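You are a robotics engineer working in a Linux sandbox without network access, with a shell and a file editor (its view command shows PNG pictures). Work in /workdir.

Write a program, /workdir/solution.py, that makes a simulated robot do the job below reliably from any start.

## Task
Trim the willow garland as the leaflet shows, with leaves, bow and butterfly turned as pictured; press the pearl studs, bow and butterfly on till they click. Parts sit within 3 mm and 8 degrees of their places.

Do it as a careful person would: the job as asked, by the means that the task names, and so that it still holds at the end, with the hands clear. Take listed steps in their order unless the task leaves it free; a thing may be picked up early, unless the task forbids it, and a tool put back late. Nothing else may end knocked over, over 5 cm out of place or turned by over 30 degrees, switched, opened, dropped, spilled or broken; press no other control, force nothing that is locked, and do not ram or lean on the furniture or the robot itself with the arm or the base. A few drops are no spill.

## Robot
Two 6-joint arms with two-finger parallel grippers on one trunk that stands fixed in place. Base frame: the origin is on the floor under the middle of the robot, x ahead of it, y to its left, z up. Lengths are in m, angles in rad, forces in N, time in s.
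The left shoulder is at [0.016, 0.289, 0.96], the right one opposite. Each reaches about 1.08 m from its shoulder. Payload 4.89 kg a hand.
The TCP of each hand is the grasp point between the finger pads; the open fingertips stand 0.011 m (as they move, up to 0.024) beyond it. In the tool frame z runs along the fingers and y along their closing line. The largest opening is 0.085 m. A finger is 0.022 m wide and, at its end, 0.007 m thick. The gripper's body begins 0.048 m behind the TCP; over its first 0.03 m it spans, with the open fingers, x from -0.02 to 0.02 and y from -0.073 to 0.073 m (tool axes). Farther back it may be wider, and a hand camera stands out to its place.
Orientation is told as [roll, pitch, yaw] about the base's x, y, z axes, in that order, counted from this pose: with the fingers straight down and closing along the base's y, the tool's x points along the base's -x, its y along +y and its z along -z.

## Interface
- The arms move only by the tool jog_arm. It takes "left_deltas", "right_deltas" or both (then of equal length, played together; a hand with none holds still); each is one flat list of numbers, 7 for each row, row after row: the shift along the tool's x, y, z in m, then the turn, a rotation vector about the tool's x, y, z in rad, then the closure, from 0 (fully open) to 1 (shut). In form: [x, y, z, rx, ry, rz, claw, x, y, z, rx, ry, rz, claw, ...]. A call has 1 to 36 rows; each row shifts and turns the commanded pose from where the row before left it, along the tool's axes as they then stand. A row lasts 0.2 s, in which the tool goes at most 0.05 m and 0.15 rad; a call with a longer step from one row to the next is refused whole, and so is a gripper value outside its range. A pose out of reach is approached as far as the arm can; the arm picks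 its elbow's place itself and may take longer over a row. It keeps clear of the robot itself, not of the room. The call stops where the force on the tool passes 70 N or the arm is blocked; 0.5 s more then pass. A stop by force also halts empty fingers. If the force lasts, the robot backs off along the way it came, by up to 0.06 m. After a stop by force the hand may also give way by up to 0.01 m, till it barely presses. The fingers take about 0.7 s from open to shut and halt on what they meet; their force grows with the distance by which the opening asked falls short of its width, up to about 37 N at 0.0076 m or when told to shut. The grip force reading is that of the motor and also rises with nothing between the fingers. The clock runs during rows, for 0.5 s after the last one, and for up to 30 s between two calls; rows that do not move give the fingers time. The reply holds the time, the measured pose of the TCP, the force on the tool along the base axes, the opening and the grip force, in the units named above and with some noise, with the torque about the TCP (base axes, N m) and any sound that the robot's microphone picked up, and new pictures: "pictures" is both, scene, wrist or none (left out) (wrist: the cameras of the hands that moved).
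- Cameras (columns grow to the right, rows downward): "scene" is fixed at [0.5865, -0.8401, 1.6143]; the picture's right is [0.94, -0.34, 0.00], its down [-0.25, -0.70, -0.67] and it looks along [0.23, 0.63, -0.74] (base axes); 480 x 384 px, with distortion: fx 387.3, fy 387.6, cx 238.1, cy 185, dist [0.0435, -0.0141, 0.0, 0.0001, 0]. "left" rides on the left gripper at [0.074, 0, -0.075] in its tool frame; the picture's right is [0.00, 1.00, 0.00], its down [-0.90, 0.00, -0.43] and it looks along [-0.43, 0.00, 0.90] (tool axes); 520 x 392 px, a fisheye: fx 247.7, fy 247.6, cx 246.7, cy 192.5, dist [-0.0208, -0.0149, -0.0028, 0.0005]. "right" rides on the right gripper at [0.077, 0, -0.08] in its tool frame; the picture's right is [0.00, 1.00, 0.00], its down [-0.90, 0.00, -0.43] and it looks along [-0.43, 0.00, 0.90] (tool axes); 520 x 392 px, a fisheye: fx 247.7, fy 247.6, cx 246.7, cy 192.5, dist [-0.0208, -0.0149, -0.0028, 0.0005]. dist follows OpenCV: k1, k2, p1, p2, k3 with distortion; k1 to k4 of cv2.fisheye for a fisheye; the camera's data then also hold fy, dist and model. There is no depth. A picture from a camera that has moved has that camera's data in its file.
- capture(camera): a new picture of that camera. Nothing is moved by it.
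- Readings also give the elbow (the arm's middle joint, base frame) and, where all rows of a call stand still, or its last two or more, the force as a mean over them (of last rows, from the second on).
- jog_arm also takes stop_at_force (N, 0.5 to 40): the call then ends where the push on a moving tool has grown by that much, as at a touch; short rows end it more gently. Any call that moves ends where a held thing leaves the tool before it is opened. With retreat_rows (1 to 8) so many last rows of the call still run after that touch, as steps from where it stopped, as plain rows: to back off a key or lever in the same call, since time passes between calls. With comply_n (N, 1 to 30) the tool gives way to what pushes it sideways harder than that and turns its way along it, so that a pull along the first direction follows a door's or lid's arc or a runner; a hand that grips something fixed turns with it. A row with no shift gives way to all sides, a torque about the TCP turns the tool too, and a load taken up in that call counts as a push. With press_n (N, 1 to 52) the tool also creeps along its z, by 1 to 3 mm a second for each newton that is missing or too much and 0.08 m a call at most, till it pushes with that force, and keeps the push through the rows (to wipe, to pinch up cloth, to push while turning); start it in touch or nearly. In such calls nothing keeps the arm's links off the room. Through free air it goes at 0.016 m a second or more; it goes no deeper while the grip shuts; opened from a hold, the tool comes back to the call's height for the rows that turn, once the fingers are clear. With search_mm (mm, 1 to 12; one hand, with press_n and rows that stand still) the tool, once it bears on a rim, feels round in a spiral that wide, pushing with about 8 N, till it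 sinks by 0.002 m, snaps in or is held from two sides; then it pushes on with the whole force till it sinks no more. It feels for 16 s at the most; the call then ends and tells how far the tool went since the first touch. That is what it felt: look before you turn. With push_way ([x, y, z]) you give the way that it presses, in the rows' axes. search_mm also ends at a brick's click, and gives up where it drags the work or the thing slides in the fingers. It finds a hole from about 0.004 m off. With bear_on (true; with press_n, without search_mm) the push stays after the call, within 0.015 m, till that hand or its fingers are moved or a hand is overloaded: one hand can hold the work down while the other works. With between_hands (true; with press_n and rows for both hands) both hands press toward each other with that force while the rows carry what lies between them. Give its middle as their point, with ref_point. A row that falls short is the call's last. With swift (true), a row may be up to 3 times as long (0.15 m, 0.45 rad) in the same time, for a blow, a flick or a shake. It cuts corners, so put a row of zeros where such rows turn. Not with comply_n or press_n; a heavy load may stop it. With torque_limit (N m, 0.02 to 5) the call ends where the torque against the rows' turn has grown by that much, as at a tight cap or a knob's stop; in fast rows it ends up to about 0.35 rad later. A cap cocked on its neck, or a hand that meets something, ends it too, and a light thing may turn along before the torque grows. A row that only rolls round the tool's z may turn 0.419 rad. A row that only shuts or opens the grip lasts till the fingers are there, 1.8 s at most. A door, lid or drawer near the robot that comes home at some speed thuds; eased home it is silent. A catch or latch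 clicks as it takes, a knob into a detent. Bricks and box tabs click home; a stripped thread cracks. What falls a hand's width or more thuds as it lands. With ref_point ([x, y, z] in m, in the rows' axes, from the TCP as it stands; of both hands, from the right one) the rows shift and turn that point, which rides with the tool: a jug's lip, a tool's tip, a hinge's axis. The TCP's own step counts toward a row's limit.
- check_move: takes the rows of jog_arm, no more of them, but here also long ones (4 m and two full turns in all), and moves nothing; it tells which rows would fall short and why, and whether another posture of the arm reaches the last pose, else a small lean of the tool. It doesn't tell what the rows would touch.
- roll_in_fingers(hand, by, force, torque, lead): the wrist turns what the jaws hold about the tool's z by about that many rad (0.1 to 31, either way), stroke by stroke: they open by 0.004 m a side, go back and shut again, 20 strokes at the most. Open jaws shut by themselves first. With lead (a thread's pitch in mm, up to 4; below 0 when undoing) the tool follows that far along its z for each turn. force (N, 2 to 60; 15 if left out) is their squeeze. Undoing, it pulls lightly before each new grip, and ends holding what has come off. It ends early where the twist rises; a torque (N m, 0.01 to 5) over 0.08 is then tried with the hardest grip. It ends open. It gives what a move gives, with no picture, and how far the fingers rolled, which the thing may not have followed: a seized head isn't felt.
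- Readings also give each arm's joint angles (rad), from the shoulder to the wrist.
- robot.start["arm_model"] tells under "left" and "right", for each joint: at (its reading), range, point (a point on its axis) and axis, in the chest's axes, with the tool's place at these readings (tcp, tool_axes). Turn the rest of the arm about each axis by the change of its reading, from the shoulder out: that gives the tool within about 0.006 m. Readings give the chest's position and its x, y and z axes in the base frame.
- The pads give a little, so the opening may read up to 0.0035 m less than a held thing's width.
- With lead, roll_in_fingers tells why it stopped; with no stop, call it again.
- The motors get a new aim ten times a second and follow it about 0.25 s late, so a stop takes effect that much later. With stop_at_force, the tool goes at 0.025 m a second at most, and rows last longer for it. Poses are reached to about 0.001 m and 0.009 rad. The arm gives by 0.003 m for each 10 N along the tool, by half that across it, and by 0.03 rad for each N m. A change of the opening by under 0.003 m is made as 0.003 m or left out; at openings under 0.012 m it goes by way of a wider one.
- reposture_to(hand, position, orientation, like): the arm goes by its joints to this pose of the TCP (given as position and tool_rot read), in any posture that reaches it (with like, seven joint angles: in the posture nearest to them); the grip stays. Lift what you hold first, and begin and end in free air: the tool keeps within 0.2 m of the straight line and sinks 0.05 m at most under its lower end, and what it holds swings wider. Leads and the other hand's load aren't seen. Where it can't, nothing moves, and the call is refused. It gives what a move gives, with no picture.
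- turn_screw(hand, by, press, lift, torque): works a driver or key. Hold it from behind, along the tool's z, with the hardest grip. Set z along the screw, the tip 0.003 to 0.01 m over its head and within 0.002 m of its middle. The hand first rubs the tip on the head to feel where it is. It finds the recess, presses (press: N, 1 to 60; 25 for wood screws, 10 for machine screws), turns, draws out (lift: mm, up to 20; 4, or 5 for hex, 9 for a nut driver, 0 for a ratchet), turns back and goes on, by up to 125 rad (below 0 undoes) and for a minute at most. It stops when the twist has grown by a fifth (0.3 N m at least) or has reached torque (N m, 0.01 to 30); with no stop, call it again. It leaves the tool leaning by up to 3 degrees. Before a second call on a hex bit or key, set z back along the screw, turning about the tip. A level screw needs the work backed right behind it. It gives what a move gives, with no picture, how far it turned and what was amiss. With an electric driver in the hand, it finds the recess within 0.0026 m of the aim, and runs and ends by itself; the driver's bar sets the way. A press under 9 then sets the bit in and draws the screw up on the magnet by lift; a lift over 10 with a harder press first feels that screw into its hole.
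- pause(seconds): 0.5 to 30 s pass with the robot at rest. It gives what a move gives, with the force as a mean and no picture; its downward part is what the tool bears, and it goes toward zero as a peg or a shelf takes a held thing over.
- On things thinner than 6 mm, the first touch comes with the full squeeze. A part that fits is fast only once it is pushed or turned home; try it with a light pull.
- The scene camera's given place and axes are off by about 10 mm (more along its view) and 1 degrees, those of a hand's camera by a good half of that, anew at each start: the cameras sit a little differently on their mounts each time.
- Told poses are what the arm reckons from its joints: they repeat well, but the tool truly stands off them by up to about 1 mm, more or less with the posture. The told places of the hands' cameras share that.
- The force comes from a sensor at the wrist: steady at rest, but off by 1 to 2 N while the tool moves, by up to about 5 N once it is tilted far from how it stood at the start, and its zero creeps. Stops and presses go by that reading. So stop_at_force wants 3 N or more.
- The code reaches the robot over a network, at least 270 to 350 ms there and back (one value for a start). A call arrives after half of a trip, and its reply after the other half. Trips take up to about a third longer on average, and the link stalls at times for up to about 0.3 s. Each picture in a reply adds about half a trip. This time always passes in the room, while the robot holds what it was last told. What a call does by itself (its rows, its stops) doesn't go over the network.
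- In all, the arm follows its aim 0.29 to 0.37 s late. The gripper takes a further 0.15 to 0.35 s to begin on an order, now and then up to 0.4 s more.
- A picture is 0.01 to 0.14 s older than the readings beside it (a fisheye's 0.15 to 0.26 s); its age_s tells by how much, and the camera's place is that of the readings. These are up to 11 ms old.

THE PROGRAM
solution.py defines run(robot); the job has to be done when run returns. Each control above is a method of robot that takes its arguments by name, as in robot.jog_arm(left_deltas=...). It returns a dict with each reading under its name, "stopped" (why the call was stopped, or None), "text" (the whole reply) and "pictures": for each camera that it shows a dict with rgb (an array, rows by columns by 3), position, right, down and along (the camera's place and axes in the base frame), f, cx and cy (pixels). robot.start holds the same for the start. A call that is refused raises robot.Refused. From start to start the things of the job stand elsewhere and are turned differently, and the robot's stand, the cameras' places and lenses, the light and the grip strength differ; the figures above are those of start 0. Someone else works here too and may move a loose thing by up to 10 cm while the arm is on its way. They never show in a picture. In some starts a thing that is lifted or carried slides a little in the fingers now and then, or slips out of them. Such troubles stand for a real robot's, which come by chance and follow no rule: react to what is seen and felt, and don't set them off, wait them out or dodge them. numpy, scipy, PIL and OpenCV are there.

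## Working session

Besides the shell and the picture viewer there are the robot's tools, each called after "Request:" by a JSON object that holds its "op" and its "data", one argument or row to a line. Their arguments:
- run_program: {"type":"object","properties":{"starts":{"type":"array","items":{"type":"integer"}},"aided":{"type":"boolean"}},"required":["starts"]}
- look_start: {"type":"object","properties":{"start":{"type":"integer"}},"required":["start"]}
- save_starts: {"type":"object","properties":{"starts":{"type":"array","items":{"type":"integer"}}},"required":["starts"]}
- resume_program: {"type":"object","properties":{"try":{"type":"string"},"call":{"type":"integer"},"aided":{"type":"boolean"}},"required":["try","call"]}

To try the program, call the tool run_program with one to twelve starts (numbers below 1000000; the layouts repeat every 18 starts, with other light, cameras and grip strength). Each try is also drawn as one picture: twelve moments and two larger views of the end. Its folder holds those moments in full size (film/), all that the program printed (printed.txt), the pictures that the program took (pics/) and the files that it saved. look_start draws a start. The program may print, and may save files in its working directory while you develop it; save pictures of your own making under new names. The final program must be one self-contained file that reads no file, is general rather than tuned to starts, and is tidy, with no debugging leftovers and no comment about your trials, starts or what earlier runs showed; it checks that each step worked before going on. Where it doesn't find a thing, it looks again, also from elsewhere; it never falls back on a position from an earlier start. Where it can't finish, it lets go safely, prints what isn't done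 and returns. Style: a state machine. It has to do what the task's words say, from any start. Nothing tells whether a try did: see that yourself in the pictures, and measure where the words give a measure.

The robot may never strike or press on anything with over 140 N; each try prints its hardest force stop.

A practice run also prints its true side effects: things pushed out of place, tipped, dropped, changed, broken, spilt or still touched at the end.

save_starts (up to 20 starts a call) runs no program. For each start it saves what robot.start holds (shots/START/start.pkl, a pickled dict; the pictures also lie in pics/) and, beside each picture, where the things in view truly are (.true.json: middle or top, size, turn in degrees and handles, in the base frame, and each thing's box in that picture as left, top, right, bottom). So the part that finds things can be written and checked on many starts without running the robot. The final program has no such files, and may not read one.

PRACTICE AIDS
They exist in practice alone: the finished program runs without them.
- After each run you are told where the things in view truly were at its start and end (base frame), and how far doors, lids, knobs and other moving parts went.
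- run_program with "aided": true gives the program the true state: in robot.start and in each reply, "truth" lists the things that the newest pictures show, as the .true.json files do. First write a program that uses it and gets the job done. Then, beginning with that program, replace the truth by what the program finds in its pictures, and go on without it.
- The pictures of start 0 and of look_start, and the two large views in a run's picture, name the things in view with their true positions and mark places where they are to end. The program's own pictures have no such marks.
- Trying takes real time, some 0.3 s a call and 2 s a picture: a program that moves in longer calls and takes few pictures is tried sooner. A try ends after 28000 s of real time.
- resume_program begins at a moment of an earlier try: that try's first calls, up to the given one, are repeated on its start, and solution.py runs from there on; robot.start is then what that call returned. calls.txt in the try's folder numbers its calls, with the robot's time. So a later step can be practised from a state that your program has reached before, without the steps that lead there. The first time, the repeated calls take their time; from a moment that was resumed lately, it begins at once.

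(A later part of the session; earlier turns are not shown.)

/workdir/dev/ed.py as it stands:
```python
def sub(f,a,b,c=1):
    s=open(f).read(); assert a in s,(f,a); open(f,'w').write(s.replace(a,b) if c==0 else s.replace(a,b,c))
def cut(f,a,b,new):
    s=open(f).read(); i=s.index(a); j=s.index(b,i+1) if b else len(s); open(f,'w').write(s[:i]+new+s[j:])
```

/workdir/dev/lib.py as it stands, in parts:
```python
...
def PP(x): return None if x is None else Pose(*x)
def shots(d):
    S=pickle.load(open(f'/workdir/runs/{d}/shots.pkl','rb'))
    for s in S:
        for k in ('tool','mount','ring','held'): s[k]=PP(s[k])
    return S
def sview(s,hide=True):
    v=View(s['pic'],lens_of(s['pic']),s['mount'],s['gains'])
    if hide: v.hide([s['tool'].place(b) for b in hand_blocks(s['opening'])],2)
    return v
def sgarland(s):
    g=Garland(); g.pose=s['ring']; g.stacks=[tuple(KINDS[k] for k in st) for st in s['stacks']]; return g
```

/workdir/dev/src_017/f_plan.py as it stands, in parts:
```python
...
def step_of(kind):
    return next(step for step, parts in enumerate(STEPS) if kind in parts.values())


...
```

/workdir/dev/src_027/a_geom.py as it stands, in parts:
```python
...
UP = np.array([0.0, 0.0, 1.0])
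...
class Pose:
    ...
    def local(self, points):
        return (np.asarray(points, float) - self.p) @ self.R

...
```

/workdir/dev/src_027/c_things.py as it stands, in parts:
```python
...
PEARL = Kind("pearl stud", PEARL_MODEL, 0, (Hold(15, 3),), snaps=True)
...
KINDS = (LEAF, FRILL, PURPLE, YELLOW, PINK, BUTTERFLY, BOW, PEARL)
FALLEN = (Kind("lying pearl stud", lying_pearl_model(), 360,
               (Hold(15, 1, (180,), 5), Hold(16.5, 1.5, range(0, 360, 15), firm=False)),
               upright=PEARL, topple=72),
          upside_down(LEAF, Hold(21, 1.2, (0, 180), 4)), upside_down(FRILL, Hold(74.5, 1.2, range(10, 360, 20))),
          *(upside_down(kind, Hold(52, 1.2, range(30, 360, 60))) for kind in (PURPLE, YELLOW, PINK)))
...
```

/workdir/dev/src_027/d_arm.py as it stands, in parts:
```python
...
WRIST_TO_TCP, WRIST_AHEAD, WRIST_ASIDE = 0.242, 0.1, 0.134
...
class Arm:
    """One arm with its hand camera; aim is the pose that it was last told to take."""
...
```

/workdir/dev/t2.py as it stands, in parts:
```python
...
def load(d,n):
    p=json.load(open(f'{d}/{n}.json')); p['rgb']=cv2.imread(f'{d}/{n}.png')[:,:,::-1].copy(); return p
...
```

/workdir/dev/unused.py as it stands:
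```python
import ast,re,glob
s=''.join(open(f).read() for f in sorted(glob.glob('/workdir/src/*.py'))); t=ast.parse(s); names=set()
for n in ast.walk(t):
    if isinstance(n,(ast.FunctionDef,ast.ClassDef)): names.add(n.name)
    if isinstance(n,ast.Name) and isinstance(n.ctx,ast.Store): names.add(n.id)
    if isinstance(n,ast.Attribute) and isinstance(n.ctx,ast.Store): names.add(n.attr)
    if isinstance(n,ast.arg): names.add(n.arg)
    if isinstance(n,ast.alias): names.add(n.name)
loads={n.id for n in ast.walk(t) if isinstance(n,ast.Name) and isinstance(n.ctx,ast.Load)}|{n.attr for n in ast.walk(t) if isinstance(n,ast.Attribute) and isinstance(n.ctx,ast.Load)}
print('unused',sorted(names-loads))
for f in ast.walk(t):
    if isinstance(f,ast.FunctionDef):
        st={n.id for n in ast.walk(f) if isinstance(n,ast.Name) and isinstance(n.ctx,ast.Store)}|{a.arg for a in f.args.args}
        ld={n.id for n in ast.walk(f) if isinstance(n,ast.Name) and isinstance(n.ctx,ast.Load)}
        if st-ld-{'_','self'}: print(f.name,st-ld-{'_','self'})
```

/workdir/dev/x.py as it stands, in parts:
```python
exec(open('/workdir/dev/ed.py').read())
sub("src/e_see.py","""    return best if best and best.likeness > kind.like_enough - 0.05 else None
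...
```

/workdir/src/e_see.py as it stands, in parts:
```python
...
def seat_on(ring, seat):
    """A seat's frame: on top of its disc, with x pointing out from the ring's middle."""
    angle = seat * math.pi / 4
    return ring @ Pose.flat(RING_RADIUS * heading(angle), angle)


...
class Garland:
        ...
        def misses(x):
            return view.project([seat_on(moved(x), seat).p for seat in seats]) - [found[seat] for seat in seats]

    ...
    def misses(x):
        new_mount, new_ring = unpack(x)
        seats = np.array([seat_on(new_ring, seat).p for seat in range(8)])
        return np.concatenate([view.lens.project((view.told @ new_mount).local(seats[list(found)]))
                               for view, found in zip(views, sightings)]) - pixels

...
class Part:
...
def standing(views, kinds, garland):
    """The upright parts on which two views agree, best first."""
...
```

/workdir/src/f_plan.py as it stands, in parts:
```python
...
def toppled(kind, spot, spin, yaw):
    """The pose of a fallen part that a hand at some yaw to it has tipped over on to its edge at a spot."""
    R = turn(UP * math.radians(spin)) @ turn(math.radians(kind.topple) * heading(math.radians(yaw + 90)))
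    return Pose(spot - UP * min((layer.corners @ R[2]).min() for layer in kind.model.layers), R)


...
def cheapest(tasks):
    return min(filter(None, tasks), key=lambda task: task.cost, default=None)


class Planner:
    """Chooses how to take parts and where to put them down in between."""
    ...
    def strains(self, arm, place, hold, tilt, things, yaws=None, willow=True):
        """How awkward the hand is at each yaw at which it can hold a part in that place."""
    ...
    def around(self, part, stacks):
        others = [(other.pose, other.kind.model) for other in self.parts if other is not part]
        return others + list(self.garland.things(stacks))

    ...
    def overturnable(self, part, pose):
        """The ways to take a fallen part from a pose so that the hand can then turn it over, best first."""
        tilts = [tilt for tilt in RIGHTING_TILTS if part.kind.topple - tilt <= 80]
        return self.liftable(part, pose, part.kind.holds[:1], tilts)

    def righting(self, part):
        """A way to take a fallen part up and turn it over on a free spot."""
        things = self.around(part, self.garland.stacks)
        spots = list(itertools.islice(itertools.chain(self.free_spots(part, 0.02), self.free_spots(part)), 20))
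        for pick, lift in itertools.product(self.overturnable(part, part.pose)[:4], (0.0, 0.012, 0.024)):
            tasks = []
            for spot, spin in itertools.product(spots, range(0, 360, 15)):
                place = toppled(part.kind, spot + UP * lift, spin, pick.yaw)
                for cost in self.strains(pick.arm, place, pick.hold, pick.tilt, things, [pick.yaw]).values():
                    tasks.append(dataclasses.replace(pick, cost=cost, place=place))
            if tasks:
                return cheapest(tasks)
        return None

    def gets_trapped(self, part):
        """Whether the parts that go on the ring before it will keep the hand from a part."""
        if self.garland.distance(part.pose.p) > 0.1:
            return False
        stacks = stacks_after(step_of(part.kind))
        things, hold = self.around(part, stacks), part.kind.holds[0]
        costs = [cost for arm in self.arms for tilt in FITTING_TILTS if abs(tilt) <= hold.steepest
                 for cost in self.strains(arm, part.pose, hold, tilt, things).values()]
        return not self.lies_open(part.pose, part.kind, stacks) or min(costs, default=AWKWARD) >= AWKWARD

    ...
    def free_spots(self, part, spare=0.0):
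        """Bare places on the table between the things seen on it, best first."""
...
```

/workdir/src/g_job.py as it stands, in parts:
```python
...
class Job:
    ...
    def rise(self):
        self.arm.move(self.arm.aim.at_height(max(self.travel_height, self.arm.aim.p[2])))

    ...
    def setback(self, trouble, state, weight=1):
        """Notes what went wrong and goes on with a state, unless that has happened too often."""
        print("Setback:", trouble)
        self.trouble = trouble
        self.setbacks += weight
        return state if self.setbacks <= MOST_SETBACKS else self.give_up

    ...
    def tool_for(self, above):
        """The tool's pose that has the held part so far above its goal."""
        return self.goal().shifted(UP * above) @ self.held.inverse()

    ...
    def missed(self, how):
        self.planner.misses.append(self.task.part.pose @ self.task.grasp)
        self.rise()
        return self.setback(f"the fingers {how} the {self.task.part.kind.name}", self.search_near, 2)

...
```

View /workdir/runs/031_start2027/film.png

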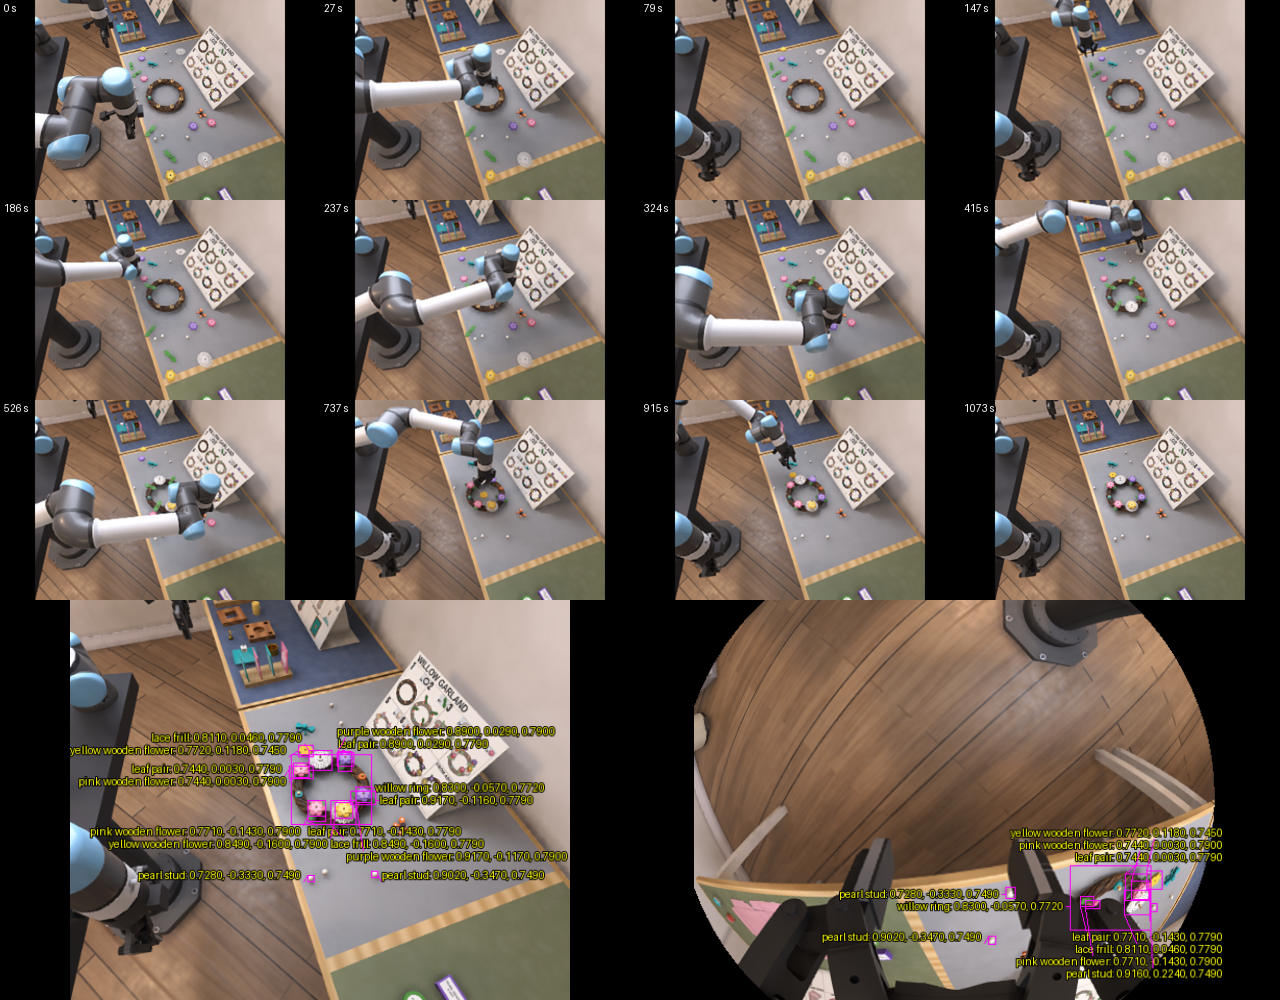

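```bash
cd /workdir; python dev/tr.py runs/031_start2036 | sed -n '/@@ NODRAW/,$p' | cut -c1-800 | grep -v "judge$" | head -16; echo; python dev/tr.py runs/031_start2032 | sed -n '/@@ TEST lace/,$p' | cut -c1-800 | head -3
cat > /tmp/e.py <<'E'
exec(open('/workdir/dev/ed.py').read())
F='src/f_plan.py'; G='src/g_job.py'
cut(F,'    def righting(','    def gets_trapped(','''    def overreach(self, pose):
        """How far the wrist lies out to the side, beyond the part of the table that the kit was seen on."""
        ring = self.garland.pose
        span, aside = ring.local(self.table_points)[:, 1], ring.local(pose.place([0, 0, -WRIST_TO_TCP - 0.07]))[1]
        return max(0.0, aside - span.max(), span.min() - aside)

    def righting(self, part):
        """A way to take a fallen part up and turn it over on a free spot, for which the hand has to lie low."""
        things, picks = self.around(part, self.garland.stacks), self.overturnable(part, part.pose)[:4]
        spots = itertools.chain(self.free_spots(part, 0.02), self.free_spots(part))
        spots = list(itertools.islice(spots, 0, 60, 2)) if picks else []
        for pick, lift in itertools.product(picks, (0.0, 0.012, 0.024)):
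            tasks = []
            for spot, spin in itertools.product(spots, range(0, 360, 15)):
                place = toppled(part.kind, spot + UP * lift, spin, pick.yaw)
                for cost in self.strains(pick.arm, place, pick.hold, pick.tilt, things, [pick.yaw]).values():
                    cost += 20 * self.overreach(place @ pick.grasp)
                    tasks.append(dataclasses.replace(pick, cost=cost, place=place))
            if tasks:
                return cheapest(tasks)
        return None

''')
sub(G,'''            self.rise()
            return self.setback(f"something is in the way''','''            self.planner.misses.append(self.tool_for(0.0))
            self.rise()
            return self.setback(f"something is in the way''')
E
python /tmp/e.py; awk 'length>118{print FILENAME": "FNR": "length}' src/*.py
cat > /tmp/t8.py <<'E'
exec(open('/workdir/dev/lib.py').read())
import re as _re
for run in ('031_start2027','031_start2030','031_start2020','031_start2023','031_start2032'):
    S=shots(run); n=int(run.split('start')[1])
    class R: start=pickle.load(open(f'/workdir/shots/{n%18}/start.pkl','rb'))
    arms=[Arm(R,'right'),Arm(R,'left')]
    views=[sview(s) for s in S if s['state']=='calibrate' and s['pic']]
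    views=views[6:12]+views[18:24]
    g0=sgarland(S[26]); allparts=standing(views,KINDS,g0); done=set()
    for i,s in enumerate(S):
        t=s['task']
        if s['state']!='approach' or t['kind']<len(KINDS) or t['tilt']<14: continue
        kind=(KINDS+FALLEN)[t['kind']]; pose=PP(t['pose']); key=(t['kind'],tuple(np.round(pose.p[:2]/0.05)))
        if key in done: continue
        done.add(key); g=sgarland(s); g.home=g.pose.p
        part=Part(kind,pose); others=[p for p in allparts if step_of(p.kind)>step_of(kind.upright) or p.kind is PEARL and kind.upright is not PEARL]
        P=Planner(arms,g,[part]+others); P.table_points=[p.pose.p for p in allparts]+[seat_on(g.pose,k).p for k in range(8)]
        P.table_views=views+[sview(x) for x in S[:i] if x['state'] in('search_near','survey')]
        t0=time.time(); T=P.righting(part)
        if T:
            tool=T.place@T.grasp; print(run,i,kind.name,T.arm.name,'spot',T.place.p,'wrist',tool.place([0,0,-0.242]),'local',g.pose.local(tool.place([0,0,-0.31]))[:2],'over %.3f cost %.1f'%(P.overreach(tool),T.cost),'%.1fs'%(time.time()-t0))
        else: print(run,i,kind.name,None)
E
python /tmp/t8.py
```

```text
@@ NODRAW
@@ TUCK yellow flower 3 -1 315 feel z22.9  feel h14.7 (-0.7,-0.2)  feel h-0.0 (-0.7,-0.3) w47.2 F [-1,0,1] touch feel h-0.1 (-0.2,-0.8)  search_near s78 R 7 (-0.3,-1.0) 0.0° s75-78 sought [yellow flower 0.91 (783.7,-28.6) z0 lean0 yaw15] 8s
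== 619s left yellow flower (783.7,-28.6) seat None yaw 300 tilt 0 spin 0 to (827.8,-57.3) yaw0 lean0 cost 0.3 s87 0.77 (-1.2,0.6) 0.2° s87 0.77 (-0.5,-0.1) 0.2° D feel z22.5  s88 0.46 (0.2,0.0) -0.2° C lift_clear draw (0,0.0) s89 ring False 4 (0,0.0) 0.0° feel h-0.1 (-45.2,27.9)  !! the fingers caught the ring with the yellow flower search_near s93 R 7 (-3.8,-0.7) 0.5° s90-93 sought [yellow flower 0.89 (782.9,-29.6) z0 lean0 yaw15] 8s
== 667s right yellow flower (782.9,-29.6) seat None yaw 120 tilt 8 spin 0 to (824,-58.0) yaw180 lean0 cost 0.4 s94 0.95 (0.7,0.1) 0.1° D feel z23.6  s95 0.88 (-0.5,-0.3) 0.0° C lift_clear draw (15.9,-1.7) feel h1.1 (-25.2,27.0)  s96 R 4 (-0.3,0.6) 0.2° set_down feel h14.6 (-0.4,0.2)  feel h0.2 (-0,0.4)  search_near s100 R 8 (0,-0.2) -0.1° s97-100 sought [yellow flower 0.97 (825.1,-58.8) z0 lean0 yaw1] 7s
== 808s right yellow flower (825.1,-58.8) seat 2 yaw 300 tilt 0 spin 0  cost 0.2 s113 0.98 (-0.1,-0.1) 0.0° D feel z22.8  s114 0.97 (0.2,-0.0) -0.1° C K
@@ TEST yellow flower r121 lost !! the yellow flower slipped out search_near s118 R 7 (-0.3,0.5) -0.1° s115-118 sought [yellow flower 0.96 (769.7,73.8) z22 lean70 yaw-6] 16s
== 864s left yellow flower (769.7,73.8) seat None yaw 330 tilt -44 spin 0 to (737.5,149.8) yaw70 lean0 cost 0.6 s119 0.96 (0.3,-0.8) 0.1° D feel z37.4  s120 0.95 (0.3,-0.3) 0.2° C lift_clear draw (0,0.0) s121 ring False 1 (0,0.0) 0.0° set_down feel h14.1 (0.1,-0.1)  feel h-0.1 (0.4,0.1) w52.0 F [2,3,0] touch !! the yellow flower had to be set straight search_near s125 R 7 (-0.2,-0.7) -0.1° s122-125 sought [yellow flower 0.96 (737.3,151.2) z0 lean0 yaw10] 7s
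@@ OK yellow flower
== 980s left pearl stud (591.2,181.6) seat 2 yaw 350 tilt 0 spin -110  cost 0.0 s134 0.95 (-1,0.1) 0.0° D feel z27.2  s135 0.80 (0.3,-0.2) 0.0° C K
@@ TEST pearl stud r77 lost !! the pearl stud slipped out search_near s139 R 7 (-0.5,-0.4) -0.1° s136-139 sought [lying pearl stud 0.71 (786.8,12.3) z37 lean43 yaw46] 46s
== 1047s right lying pearl stud (786.8,12.3) seat None yaw 345 tilt -44 spin 0 to (822.6,-56.8) yaw175 lean0 cost 1.8 s140 0.70 (0.6,0.2) -1.8° D feel z73.6 w28.8 F [1,2,2] touch !! the fingers did not come down round the lying pearl stud search_near s144 R 7 (0.6,0.4) 0.1° s141-144 sought [lying pearl stud 0.69 (779.9,6.6) z32 lean7 yaw-130] 34s
== 1170s right pearl stud (1081.6,-296.2) seat None yaw 200 tilt -36 spin 0 to (897.7,-306.5) yaw80 lean0 cost 0.8 s153 0.92 (0.6,-1.0) 0.0° D feel z29.3  s154 0.75 (0.1,-0.1) 0.0° C set_down feel h14.9 (0.2,-0.6)  feel h-0.2 (-0.1,-0.6) w14.8 F [1,-2,2] touch
== 1238s left pearl stud (617.9,34.4) seat 3 yaw 340 tilt 0 spin -150  cost 0.0 s159 0.96 (-0.9,-0.6) 0.0° D feel z26.4  s160 0.81 (0.5,-0.5) 0.0° C K s161 hand 0.65 x0.2 z0.0 p0.0 y0.0 s161 R 4 (-0,0.1) 0.0° T feel h2.6 (-0,0.6)  seat press5 h1.1 (0.4,0.4)  press16 h0.2 (0,0.2) w14.8 F [-3,2,13]  snap press4 h0.2 (0,0.2)  V s162 ring False 2 (0,0.0) 0.0° s162 0.96 (0.4,-0.7) 0.0° judge !! no pearl stud was found within reach survey s163-176 sought [lying pearl stud 0.68 (787,10.6) z35 lean37 yaw46] 31s
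== 1305s left lying pearl stud (787,10.6) seat None yaw 180 tilt 28 spin 0 to (640.8,128.7) yaw165 lean72 cost 1.8 s177 0.70 (-1,-0.2) 3.3° D feel z77.0 w27.2 F [1,-1,0] touch !! the fingers did not come down round the lying pearl stud search_near s181 R 8 (-0.3,-0.3) -0.2° s178-181 sought [lying pearl stud 0.74 (781.1,2.1) z31 lean16 yaw-136] 37s !! no pearl stud was found within reach survey
@@ FAILED pearl stud (cut short) no pearl stud was found within reach finish report
end 1392s

@@ TEST lace frill r62 lost !! the lace frill slipped out search_near s49 R 7 (-0,0.6) -0.1° s46-49 sought [lace frill 0.77 (834.2,-33.8) z20 lean31 yaw3] 10s
== 343s left lace frill (834.2,-33.8) seat None yaw 290 tilt -28 spin 0 to (793.9,-22.2) yaw130 lean0 cost 0.5 s50 0.88 (-0.3,0.5) 0.0° D feel z49.4  s51 0.82 (-0.1,0.0) 0.1° C HALT stopped in row 2 (left hand): the held thing left the tool; the commanded pose is now the measured one z49.7 w0.0 (830.4,-22.2) !! the step was broken off (stopped in row 2 (left hand): the held thing left the tool; the commanded p back_off
== 360s left lace frill (629.1,358.7) seat 2 yaw 10 tilt 0 spin 240  cost 0.0 s52 0.91 (0.2,-0.4) -0.5° D feel z28.8  s53 0.87 (0.2,0.0) -0.0° C K s54 hand 0.83 x0.1 z0.0 p0.2 y0.6 s54 R 5 (-0.1,-0.3) -0.2° T feel h-0.2 (-0.4,-0.3)  V s55 R 6 (-0.1,-0.2) 0.2° s55 0.89 (0.1,-0.1) 0.0° judge
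031_start2027 104 overturned yellow flower left spot [0.658 0.218 0.766] wrist [0.789 0.445 0.804] local [0.094 0.551] over 0.095 cost 5.7 0.3s
031_start2027 110 overturned yellow flower left spot [0.68  0.1   0.766] wrist [0.811 0.327 0.804] local [0.094 0.431] over 0.000 cost 3.4 0.3s
031_start2030 67 overturned lace frill right spot [ 0.683 -0.233  0.779] wrist [ 0.864 -0.414  0.815] local [ 0.06  -0.454] over 0.019 cost 4.0 0.4s
031_start2030 73 overturned lace frill left spot [0.633 0.184 0.779] wrist [0.855 0.312 0.816] local [0.158 0.347] over 0.000 cost 3.6 0.4s
031_start2030 142 overturned purple flower right spot [ 0.683 -0.193  0.765] wrist [ 0.868 -0.379  0.803] local [ 0.063 -0.459] over 0.000 cost 3.9 0.4s
031_start2030 168 overturned purple flower left spot [0.621 0.142 0.766] wrist [0.753 0.369 0.804] local [0.038 0.403] over 0.003 cost 3.3 0.7s
031_start2020 61 overturned leaf pair left spot [0.633 0.186 0.785] wrist [0.865 0.32  0.827] local [0.235 0.393] over 0.000 cost 3.2 0.2s
031_start2023 151 overturned yellow flower right spot [ 0.813 -0.253  0.766] wrist [ 0.881 -0.507  0.804] local [-0.045 -0.529] over 0.146 cost 6.1 0.5s
031_start2032 134 lying pearl stud right spot [ 0.707 -0.226  0.75 ] wrist [ 0.905 -0.34   0.892] local [ 0.064 -0.382] over 0.000 cost 2.3 0.4s
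```

```bash
cd /workdir && cat dev/build.sh && sh dev/build.sh final && python dev/unused.py; awk 'length>118' src/*.py; wc -l solution.py; cp -r src dev/src_032; grep -n -i -E "trace|scen|debug|hook" solution.py | head; python -c "import ast;ast.parse(open('solution.py').read());print('ok')"
```

```text
cd /workdir; if [ "$1" = final ]; then cat src/*.py > solution.py; else cat src/*.py dev/hook.py > solution.py; fi; python -m pyflakes solution.py 2>/dev/null | head; python -c "import solution"; rm -rf __pycache__
unused ['_', '__call__', '__init__', '__matmul__', 'numpy']
paint {'colour'}
2348 solution.py
2030:        return self.setback(f"the {part.kind.name} has moved", self.choose) if moved else self.descend
2032:    def descend(self):
ok
```

```bash
cd /workdir && diff -u <(cat dev/src_027/*.py) <(cat src/*.py) | head -500
```

```text
--- /dev/fd/63	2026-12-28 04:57:44.725808486 +0000
+++ /dev/fd/62	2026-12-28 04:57:44.725808486 +0000
@@ -998,8 +998,10 @@
         gaps = [length((point - pose.p)[:2]) - model.radius for pose, model in self.things(self.stacks)]
         return min(self.distance(point), *gaps) - part.kind.model.radius
 
-    def hidden_in(self, view):
-        """The view with the willow and all that is on it hidden, for looking at what lies lower."""
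+    def hidden_in(self, view, point):
+        """The view for looking at a point: if that lies low beside the willow, with it and all on it hidden."""
+        if point[2] > self.table + WILLOW_RADIUS or self.distance(point) < 0:
+            return view
         section = WILLOW_RADIUS * np.array([[math.cos(k * math.pi / 4), 0, math.sin(k * math.pi / 4) - 1]
                                             for k in range(8)])
         bodies = [np.concatenate([seat_on(self.pose, end / 2).place(section) for end in (k, k + 1)])
@@ -1017,6 +1019,14 @@
                 seats.append(seat)
         return seats
 
+    def has_lost_top(self, view, seat):
+        """Whether a view shows that the part last put on a seat is no longer there."""
+        stack, pose = self.stacks[seat], seat_on(self.pose, seat)
+        if not stack or seat not in self.in_sight(view, self.pose):
+            return False
+        there, gone = (seek(view, seat_model(seat, parts), pose, 3)[0] for parts in (stack, stack[:-1]))
+        return gone > there + 0.4
+
     def sightings(self, view, ring, reach, exact=True):
         """The pixels of the seats that show in a view near where they should, by seat."""
         found = {}
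@@ -1343,9 +1353,7 @@
 
 def stray_at(views, kind, point, garland):
     """The part of a kind, upright or fallen, that best explains what the views show at a point; or None."""
-    if point[2] < garland.table + WILLOW_RADIUS and garland.distance(point) > 0:
-        views = map(garland.hidden_in, views)
-    views = [view for view in views if view.shows(point, 12)]
+    views = [view for view in (garland.hidden_in(view, point) for view in views) if view.shows(point, 12)]
     views = sorted(views, key=lambda view: length(view.camera.p - point))[:4]
     ways = (kind, *(fallen for fallen in FALLEN if fallen.upright is kind)) if len(views) > 1 else ()
 
@@ -1423,6 +1431,7 @@
     spin: int = 0              # of the part against its seat
     seat: int = None
     place: Pose = None
+    draw: np.ndarray = None    # the shift along the table that gets the part out from under what overhangs it
 
     @property
     def grasp(self):
@@ -1477,9 +1486,27 @@
         others = [(other.pose, other.kind.model) for other in self.parts if other is not part]
         return others + list(self.garland.things(stacks))
 
-    def lies_open(self, pose, kind, stacks):
-        """Whether nothing on the ring overhangs a part that lies there."""
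-        return clearance(self.garland.things(stacks), pose.place(kind.model.footprint)[None])[0] > 2 * MM
+    def lies_open(self, pose, kind, stacks, margin=2 * MM):
+        """Whether neither the willow nor anything on it overhangs a part that lies there."""
+        garland, points = self.garland, pose.place(kind.model.footprint)
+        under_seats, under_willow = (points[points[:, 2] < garland.table + share * WILLOW_RADIUS]
+                                     for share in (1.5, 0.7))
+        if under_seats.size and clearance(garland.things(stacks), under_seats[None])[0] < margin:
+            return False
+        return bool(np.all(garland.distance(under_willow) > margin - 4 * MM))
+
+    def way_out(self, part, pose):
+        """The shortest free shift away from the willow after which a part lies open; or None."""
+        kind, stacks, outward = part.kind, self.garland.stacks, (pose.p - self.garland.pose.p)[:2]
+        if self.lies_open(pose, kind, stacks):
+            return np.zeros(3)
+        away = math.atan2(*outward[::-1]) + math.pi * (length(outward) < RING_RADIUS)
+        for reach, aside in itertools.product(np.arange(1, 8) * 8 * MM, (0.0, 0.5, -0.5, 1.0, -1.0)):
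+            there = pose.shifted(reach * heading(away + aside))
+            gap = clearance(self.around(part, stacks=()), there.place(kind.model.footprint)[None])[0]
+            if gap > 0 and self.lies_open(there, kind, stacks, 6 * MM):
+                return there.p - pose.p
+        return None
 
     def fitting(self, arm, part, seat, stacks, pose=None):
         """The best way for an arm to put a part, from its own or another pose, straight on a seat."""
@@ -1514,26 +1541,38 @@
 
     def liftable(self, part, pose, holds, tilts):
         """The ways to take a part up from a pose, best first."""
-        things = self.around(part, self.garland.stacks)
-        return sorted((Task(cost + (not hold.firm), arm, part, hold, yaw, tilt)
-                       for arm in self.arms for hold in holds for tilt in tilts if abs(tilt) <= hold.steepest
-                       for yaw, cost in self.strains(arm, pose, hold, tilt, things).items()),
-                      key=lambda task: task.cost)
+        things, draw, tasks = self.around(part, self.garland.stacks), self.way_out(part, pose), []
+        if draw is None:
+            return tasks
+        for arm, hold, tilt in itertools.product(self.arms, holds, tilts):
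+            picks = yaws = self.strains(arm, pose, hold, tilt, things) if abs(tilt) <= hold.steepest else {}
+            if picks and draw.any():
+                yaws = self.strains(arm, pose.shifted(draw), hold, tilt, things, picks)
+            tasks += [Task(picks[yaw] + (not hold.firm), arm, part, hold, yaw, tilt, draw=draw) for yaw in yaws]
+        return sorted(tasks, key=lambda task: task.cost)
 
     def overturnable(self, part, pose):
         """The ways to take a fallen part from a pose so that the hand can then turn it over, best first."""
         tilts = [tilt for tilt in RIGHTING_TILTS if part.kind.topple - tilt <= 80]
         return self.liftable(part, pose, part.kind.holds[:1], tilts)
 
+    def overreach(self, pose):
+        """How far the wrist lies out to the side, beyond the part of the table that the kit was seen on."""
+        ring = self.garland.pose
+        span, aside = ring.local(self.table_points)[:, 1], ring.local(pose.place([0, 0, -WRIST_TO_TCP - 0.07]))[1]
+        return max(0.0, aside - span.max(), span.min() - aside)
+
     def righting(self, part):
-        """A way to take a fallen part up and turn it over on a free spot."""
-        things = self.around(part, self.garland.stacks)
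-        spots = list(itertools.islice(itertools.chain(self.free_spots(part, 0.02), self.free_spots(part)), 20))
-        for pick, lift in itertools.product(self.overturnable(part, part.pose)[:4], (0.0, 0.012, 0.024)):
+        """A way to take a fallen part up and turn it over on a free spot, for which the hand has to lie low."""
+        things, picks = self.around(part, self.garland.stacks), self.overturnable(part, part.pose)[:4]
+        spots = itertools.chain(self.free_spots(part, 0.02), self.free_spots(part))
+        spots = list(itertools.islice(spots, 0, 60, 2)) if picks else []
+        for pick, lift in itertools.product(picks, (0.0, 0.012, 0.024)):
             tasks = []
             for spot, spin in itertools.product(spots, range(0, 360, 15)):
                 place = toppled(part.kind, spot + UP * lift, spin, pick.yaw)
                 for cost in self.strains(pick.arm, place, pick.hold, pick.tilt, things, [pick.yaw]).values():
+                    cost += 20 * self.overreach(place @ pick.grasp)
                     tasks.append(dataclasses.replace(pick, cost=cost, place=place))
             if tasks:
                 return cheapest(tasks)
@@ -1851,13 +1890,23 @@
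         self.arm.grip(self.task.hold.width * MM + 9 * MM)
         self.held = None
 
+    def lower(self):
+        """Brings the held part over its place on the table and lowers it till it touches."""
+        near = self.tool_for(15 * MM)
+        self.arm.move(*self.arm.route(near, self.travel_height)[:-1])
+        if self.holding() and self.arm.feel(near, 5 * MM, 5.0):
+            self.arm.feel(self.tool_for(-1.5 * MM))
+
+    def hide_held(self, view):
+        view.hide([(self.arm.tool @ self.held).place(self.task.part.kind.model.hull)], 4)
+
     def measure_held(self, view):
         """Measures the part in the fingers, then hides it in the view; tells whether it was seen."""
         kind, tool = self.task.part.kind, self.arm.tool
         part = in_hand(view, kind, tool, tool @ self.held)
         if part.likeness > 0.5:
             self.held = tool.inverse() @ part.pose
-        view.hide([(tool @ self.held).place(kind.model.hull)], 4)
+        self.hide_held(view)
         return part.likeness > 0.5
 
     # ------------------------------------------------------------ states: looking
@@ -1968,12 +2017,13 @@
         task, part = self.task, self.task.part
         self.arm.asked = min(task.hold.width * MM + SPARE_OPENING, FULLY_OPEN)
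         view = self.look_from((part.pose @ task.grasp).at_height(self.travel_height))
-        if part.views:
+        view = self.garland.hidden_in(view, part.pose.p)
+        least = 0.45 if part.views else part.kind.like_enough - 0.05
+        found = None if part.views else recognised(view, part.kind, part.pose, 15 * MM, least)
+        if found is None and (part.views or self.garland.room(part) < 0.05):
             found = measured([view], part.kind, part.pose)
-            found = found if found.likeness > 0.45 else None
-        else:
-            found = recognised(view, part.kind, part.pose, 15 * MM, part.kind.like_enough - 0.05)
-        if found is None:
+        if found is None or found.likeness < least:
+            self.planner.misses.append(part.pose @ task.grasp)
             return self.setback(f"the {part.kind.name} is not where it was", self.search_near)
         moved = length(part.pose.twist_to(found.pose) * [1, 1, 1, 0, 0, 0.03]) > 7 * MM
         part.pose = found.pose
@@ -1986,7 +2036,8 @@
         before = pose.shifted(0.024 * part.pose.R[:, 2])
         arm.move(arm.within_reach(before.at_height(max(before.p[2], arm.aim.p[2] - 0.02))), before)
         if arm.feel(pose, 4 * MM, 5.0) or arm.tool.p[2] - pose.p[2] < 2.5 * MM:
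-            found = measured([above, arm.look()], part.kind, part.pose)
+            views = [self.garland.hidden_in(view, part.pose.p) for view in (above, arm.look())]
+            found = measured(views, part.kind, part.pose)
             if (found.likeness > 0.3 or not part.kind.shows_in_shade) and found.matches(part, 3 * MM):
                 part.pose = found.pose
                 return self.close
@@ -2009,8 +2060,27 @@
             return self.missed("did not close on")
         held = arm.tool.inverse() @ task.part.pose
         self.held = Pose(held.p * [1, 0, 1], held.R)
+        if self.garland.room(task.part) < 10 * MM:
+            return self.lift_clear
         return self.set_down if task.seat is None else self.carry
 
+    def lift_clear(self):
+        """Draws the part out from under what overhangs it, raises it, and checks that the ring has stayed behind."""
+        arm, task, garland = self.arm, self.task, self.garland
+        if np.any(task.draw):
+            arm.feel(arm.aim.shifted(task.draw + UP * MM), 4 * MM, 6.0)
+            task.part.pose = (arm.tool @ self.held).at_height(task.part.pose.p[2])
+        low = arm.aim
+        view = arm.look(low.at_height(self.travel_height))
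+        if not self.holding():
+            return self.lost
+        self.hide_held(view)
+        if garland.follow(view) or len(garland.in_sight(view, garland.pose)) < 3:
+            return self.set_down if task.seat is None else self.carry
+        arm.feel(low, 4 * MM, 8.0)
+        self.let_go()
+        return self.missed("caught the ring with")
+
     def slide_ring(self):
         """Takes hold of the willow and slides the ring: into reach, or off a part that lies too close to it."""
         arm, task, garland = self.arm, self.task, self.garland
@@ -2062,17 +2132,20 @@
     def set_down(self):
         """Puts the held part in its place on the table."""
         part = self.task.part
-        self.go(self.tool_for(15 * MM))
-        if self.holding():
-            self.arm.feel(self.tool_for(-1.5 * MM))
+        self.lower()
         if not self.holding():
             return self.lost
+        early = self.height()
+        if early > 25 * MM and self.task.place is not part.pose:
+            self.planner.misses.append(self.tool_for(0.0))
+            self.rise()
+            return self.setback(f"something is in the way of the {part.kind.name}", self.refind_ring)
         part.pose, part.shifted = self.goal(), True
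         self.let_go()
         self.rise()
         if part.views:
             return self.setback(f"the {part.kind.name} had to be set straight", self.search_near)
-        return self.search_near if self.setbacks else self.choose
+        return self.search_near if self.setbacks or early > 3 * MM else self.choose
 
     # ------------------------------------------------------------ states: putting it on
 
@@ -2099,6 +2172,8 @@
         seen = self.measure_held(view)
         if not self.garland.follow(view, self.task.seat):
             return self.setback("the ring is not where it was", self.refind_ring)
+        if self.garland.has_lost_top(view, self.task.seat):
+            return self.write_off
         slide = self.task.grasp @ self.held
         if seen and slide.lean < 0.2 and length(slide.p) < 8 * MM:
             if slide.lean < 0.09 and not self.arm.reaches(self.tool_for(0.03)):
@@ -2108,18 +2183,26 @@
             self.planner.misses.append(self.goal() @ self.task.grasp)
         return self.setback(f"the {self.task.part.kind.name} cannot be put on as it is held", self.put_back)
 
+    def write_off(self):
+        """The part under the held one's place has come off its peg, and has to be found and put on first."""
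+        stack = self.garland.stacks[self.task.seat]
+        self.garland.stacks[self.task.seat], self.surveys = stack[:-1], 0
+        return self.setback(f"the {stack[-1].name} has come off its peg", self.put_back)
+
     def refind_ring(self):
         """Looks for the ring from farther off; its home goes with it, since someone else has moved it."""
         arm, garland, ring = self.arm, self.garland, self.garland.pose
         for yaw, aside in itertools.product((0.0, 0.8, -0.8), (-0.4, -0.1)):
             view = self.look_from(arm.aimed_at(ring.p, ring.yaw + yaw, 0.0, 0.28 + 0.005 * self.setbacks, aside))
             if self.held:
-                view.hide([(arm.tool @ self.held).place(self.task.part.kind.model.hull)], 4)
+                self.hide_held(view)
             garland.pose = (garland.discover(view) or ring).at_height(ring.p[2])
             if garland.follow(view):
                 break
         garland.home = garland.home + garland.pose.p - ring.p
-        return self.carry if self.held else self.choose
+        if not self.held:
+            return self.choose
+        return self.put_back if self.task.seat is None else self.carry
 
     def thread(self):
         """Lowers the part over its peg, feeling for the hole where it bears on the peg's tip or shoulder."""
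@@ -2246,8 +2329,7 @@
         print("Giving up:", self.trouble)
         if self.held and not self.threaded():
             self.put_back()
-            self.go(self.tool_for(15 * MM))
-            self.arm.feel(self.tool_for(-1.5 * MM))
+            self.lower()
         if self.held:
             self.let_go()
         return self.finish
```

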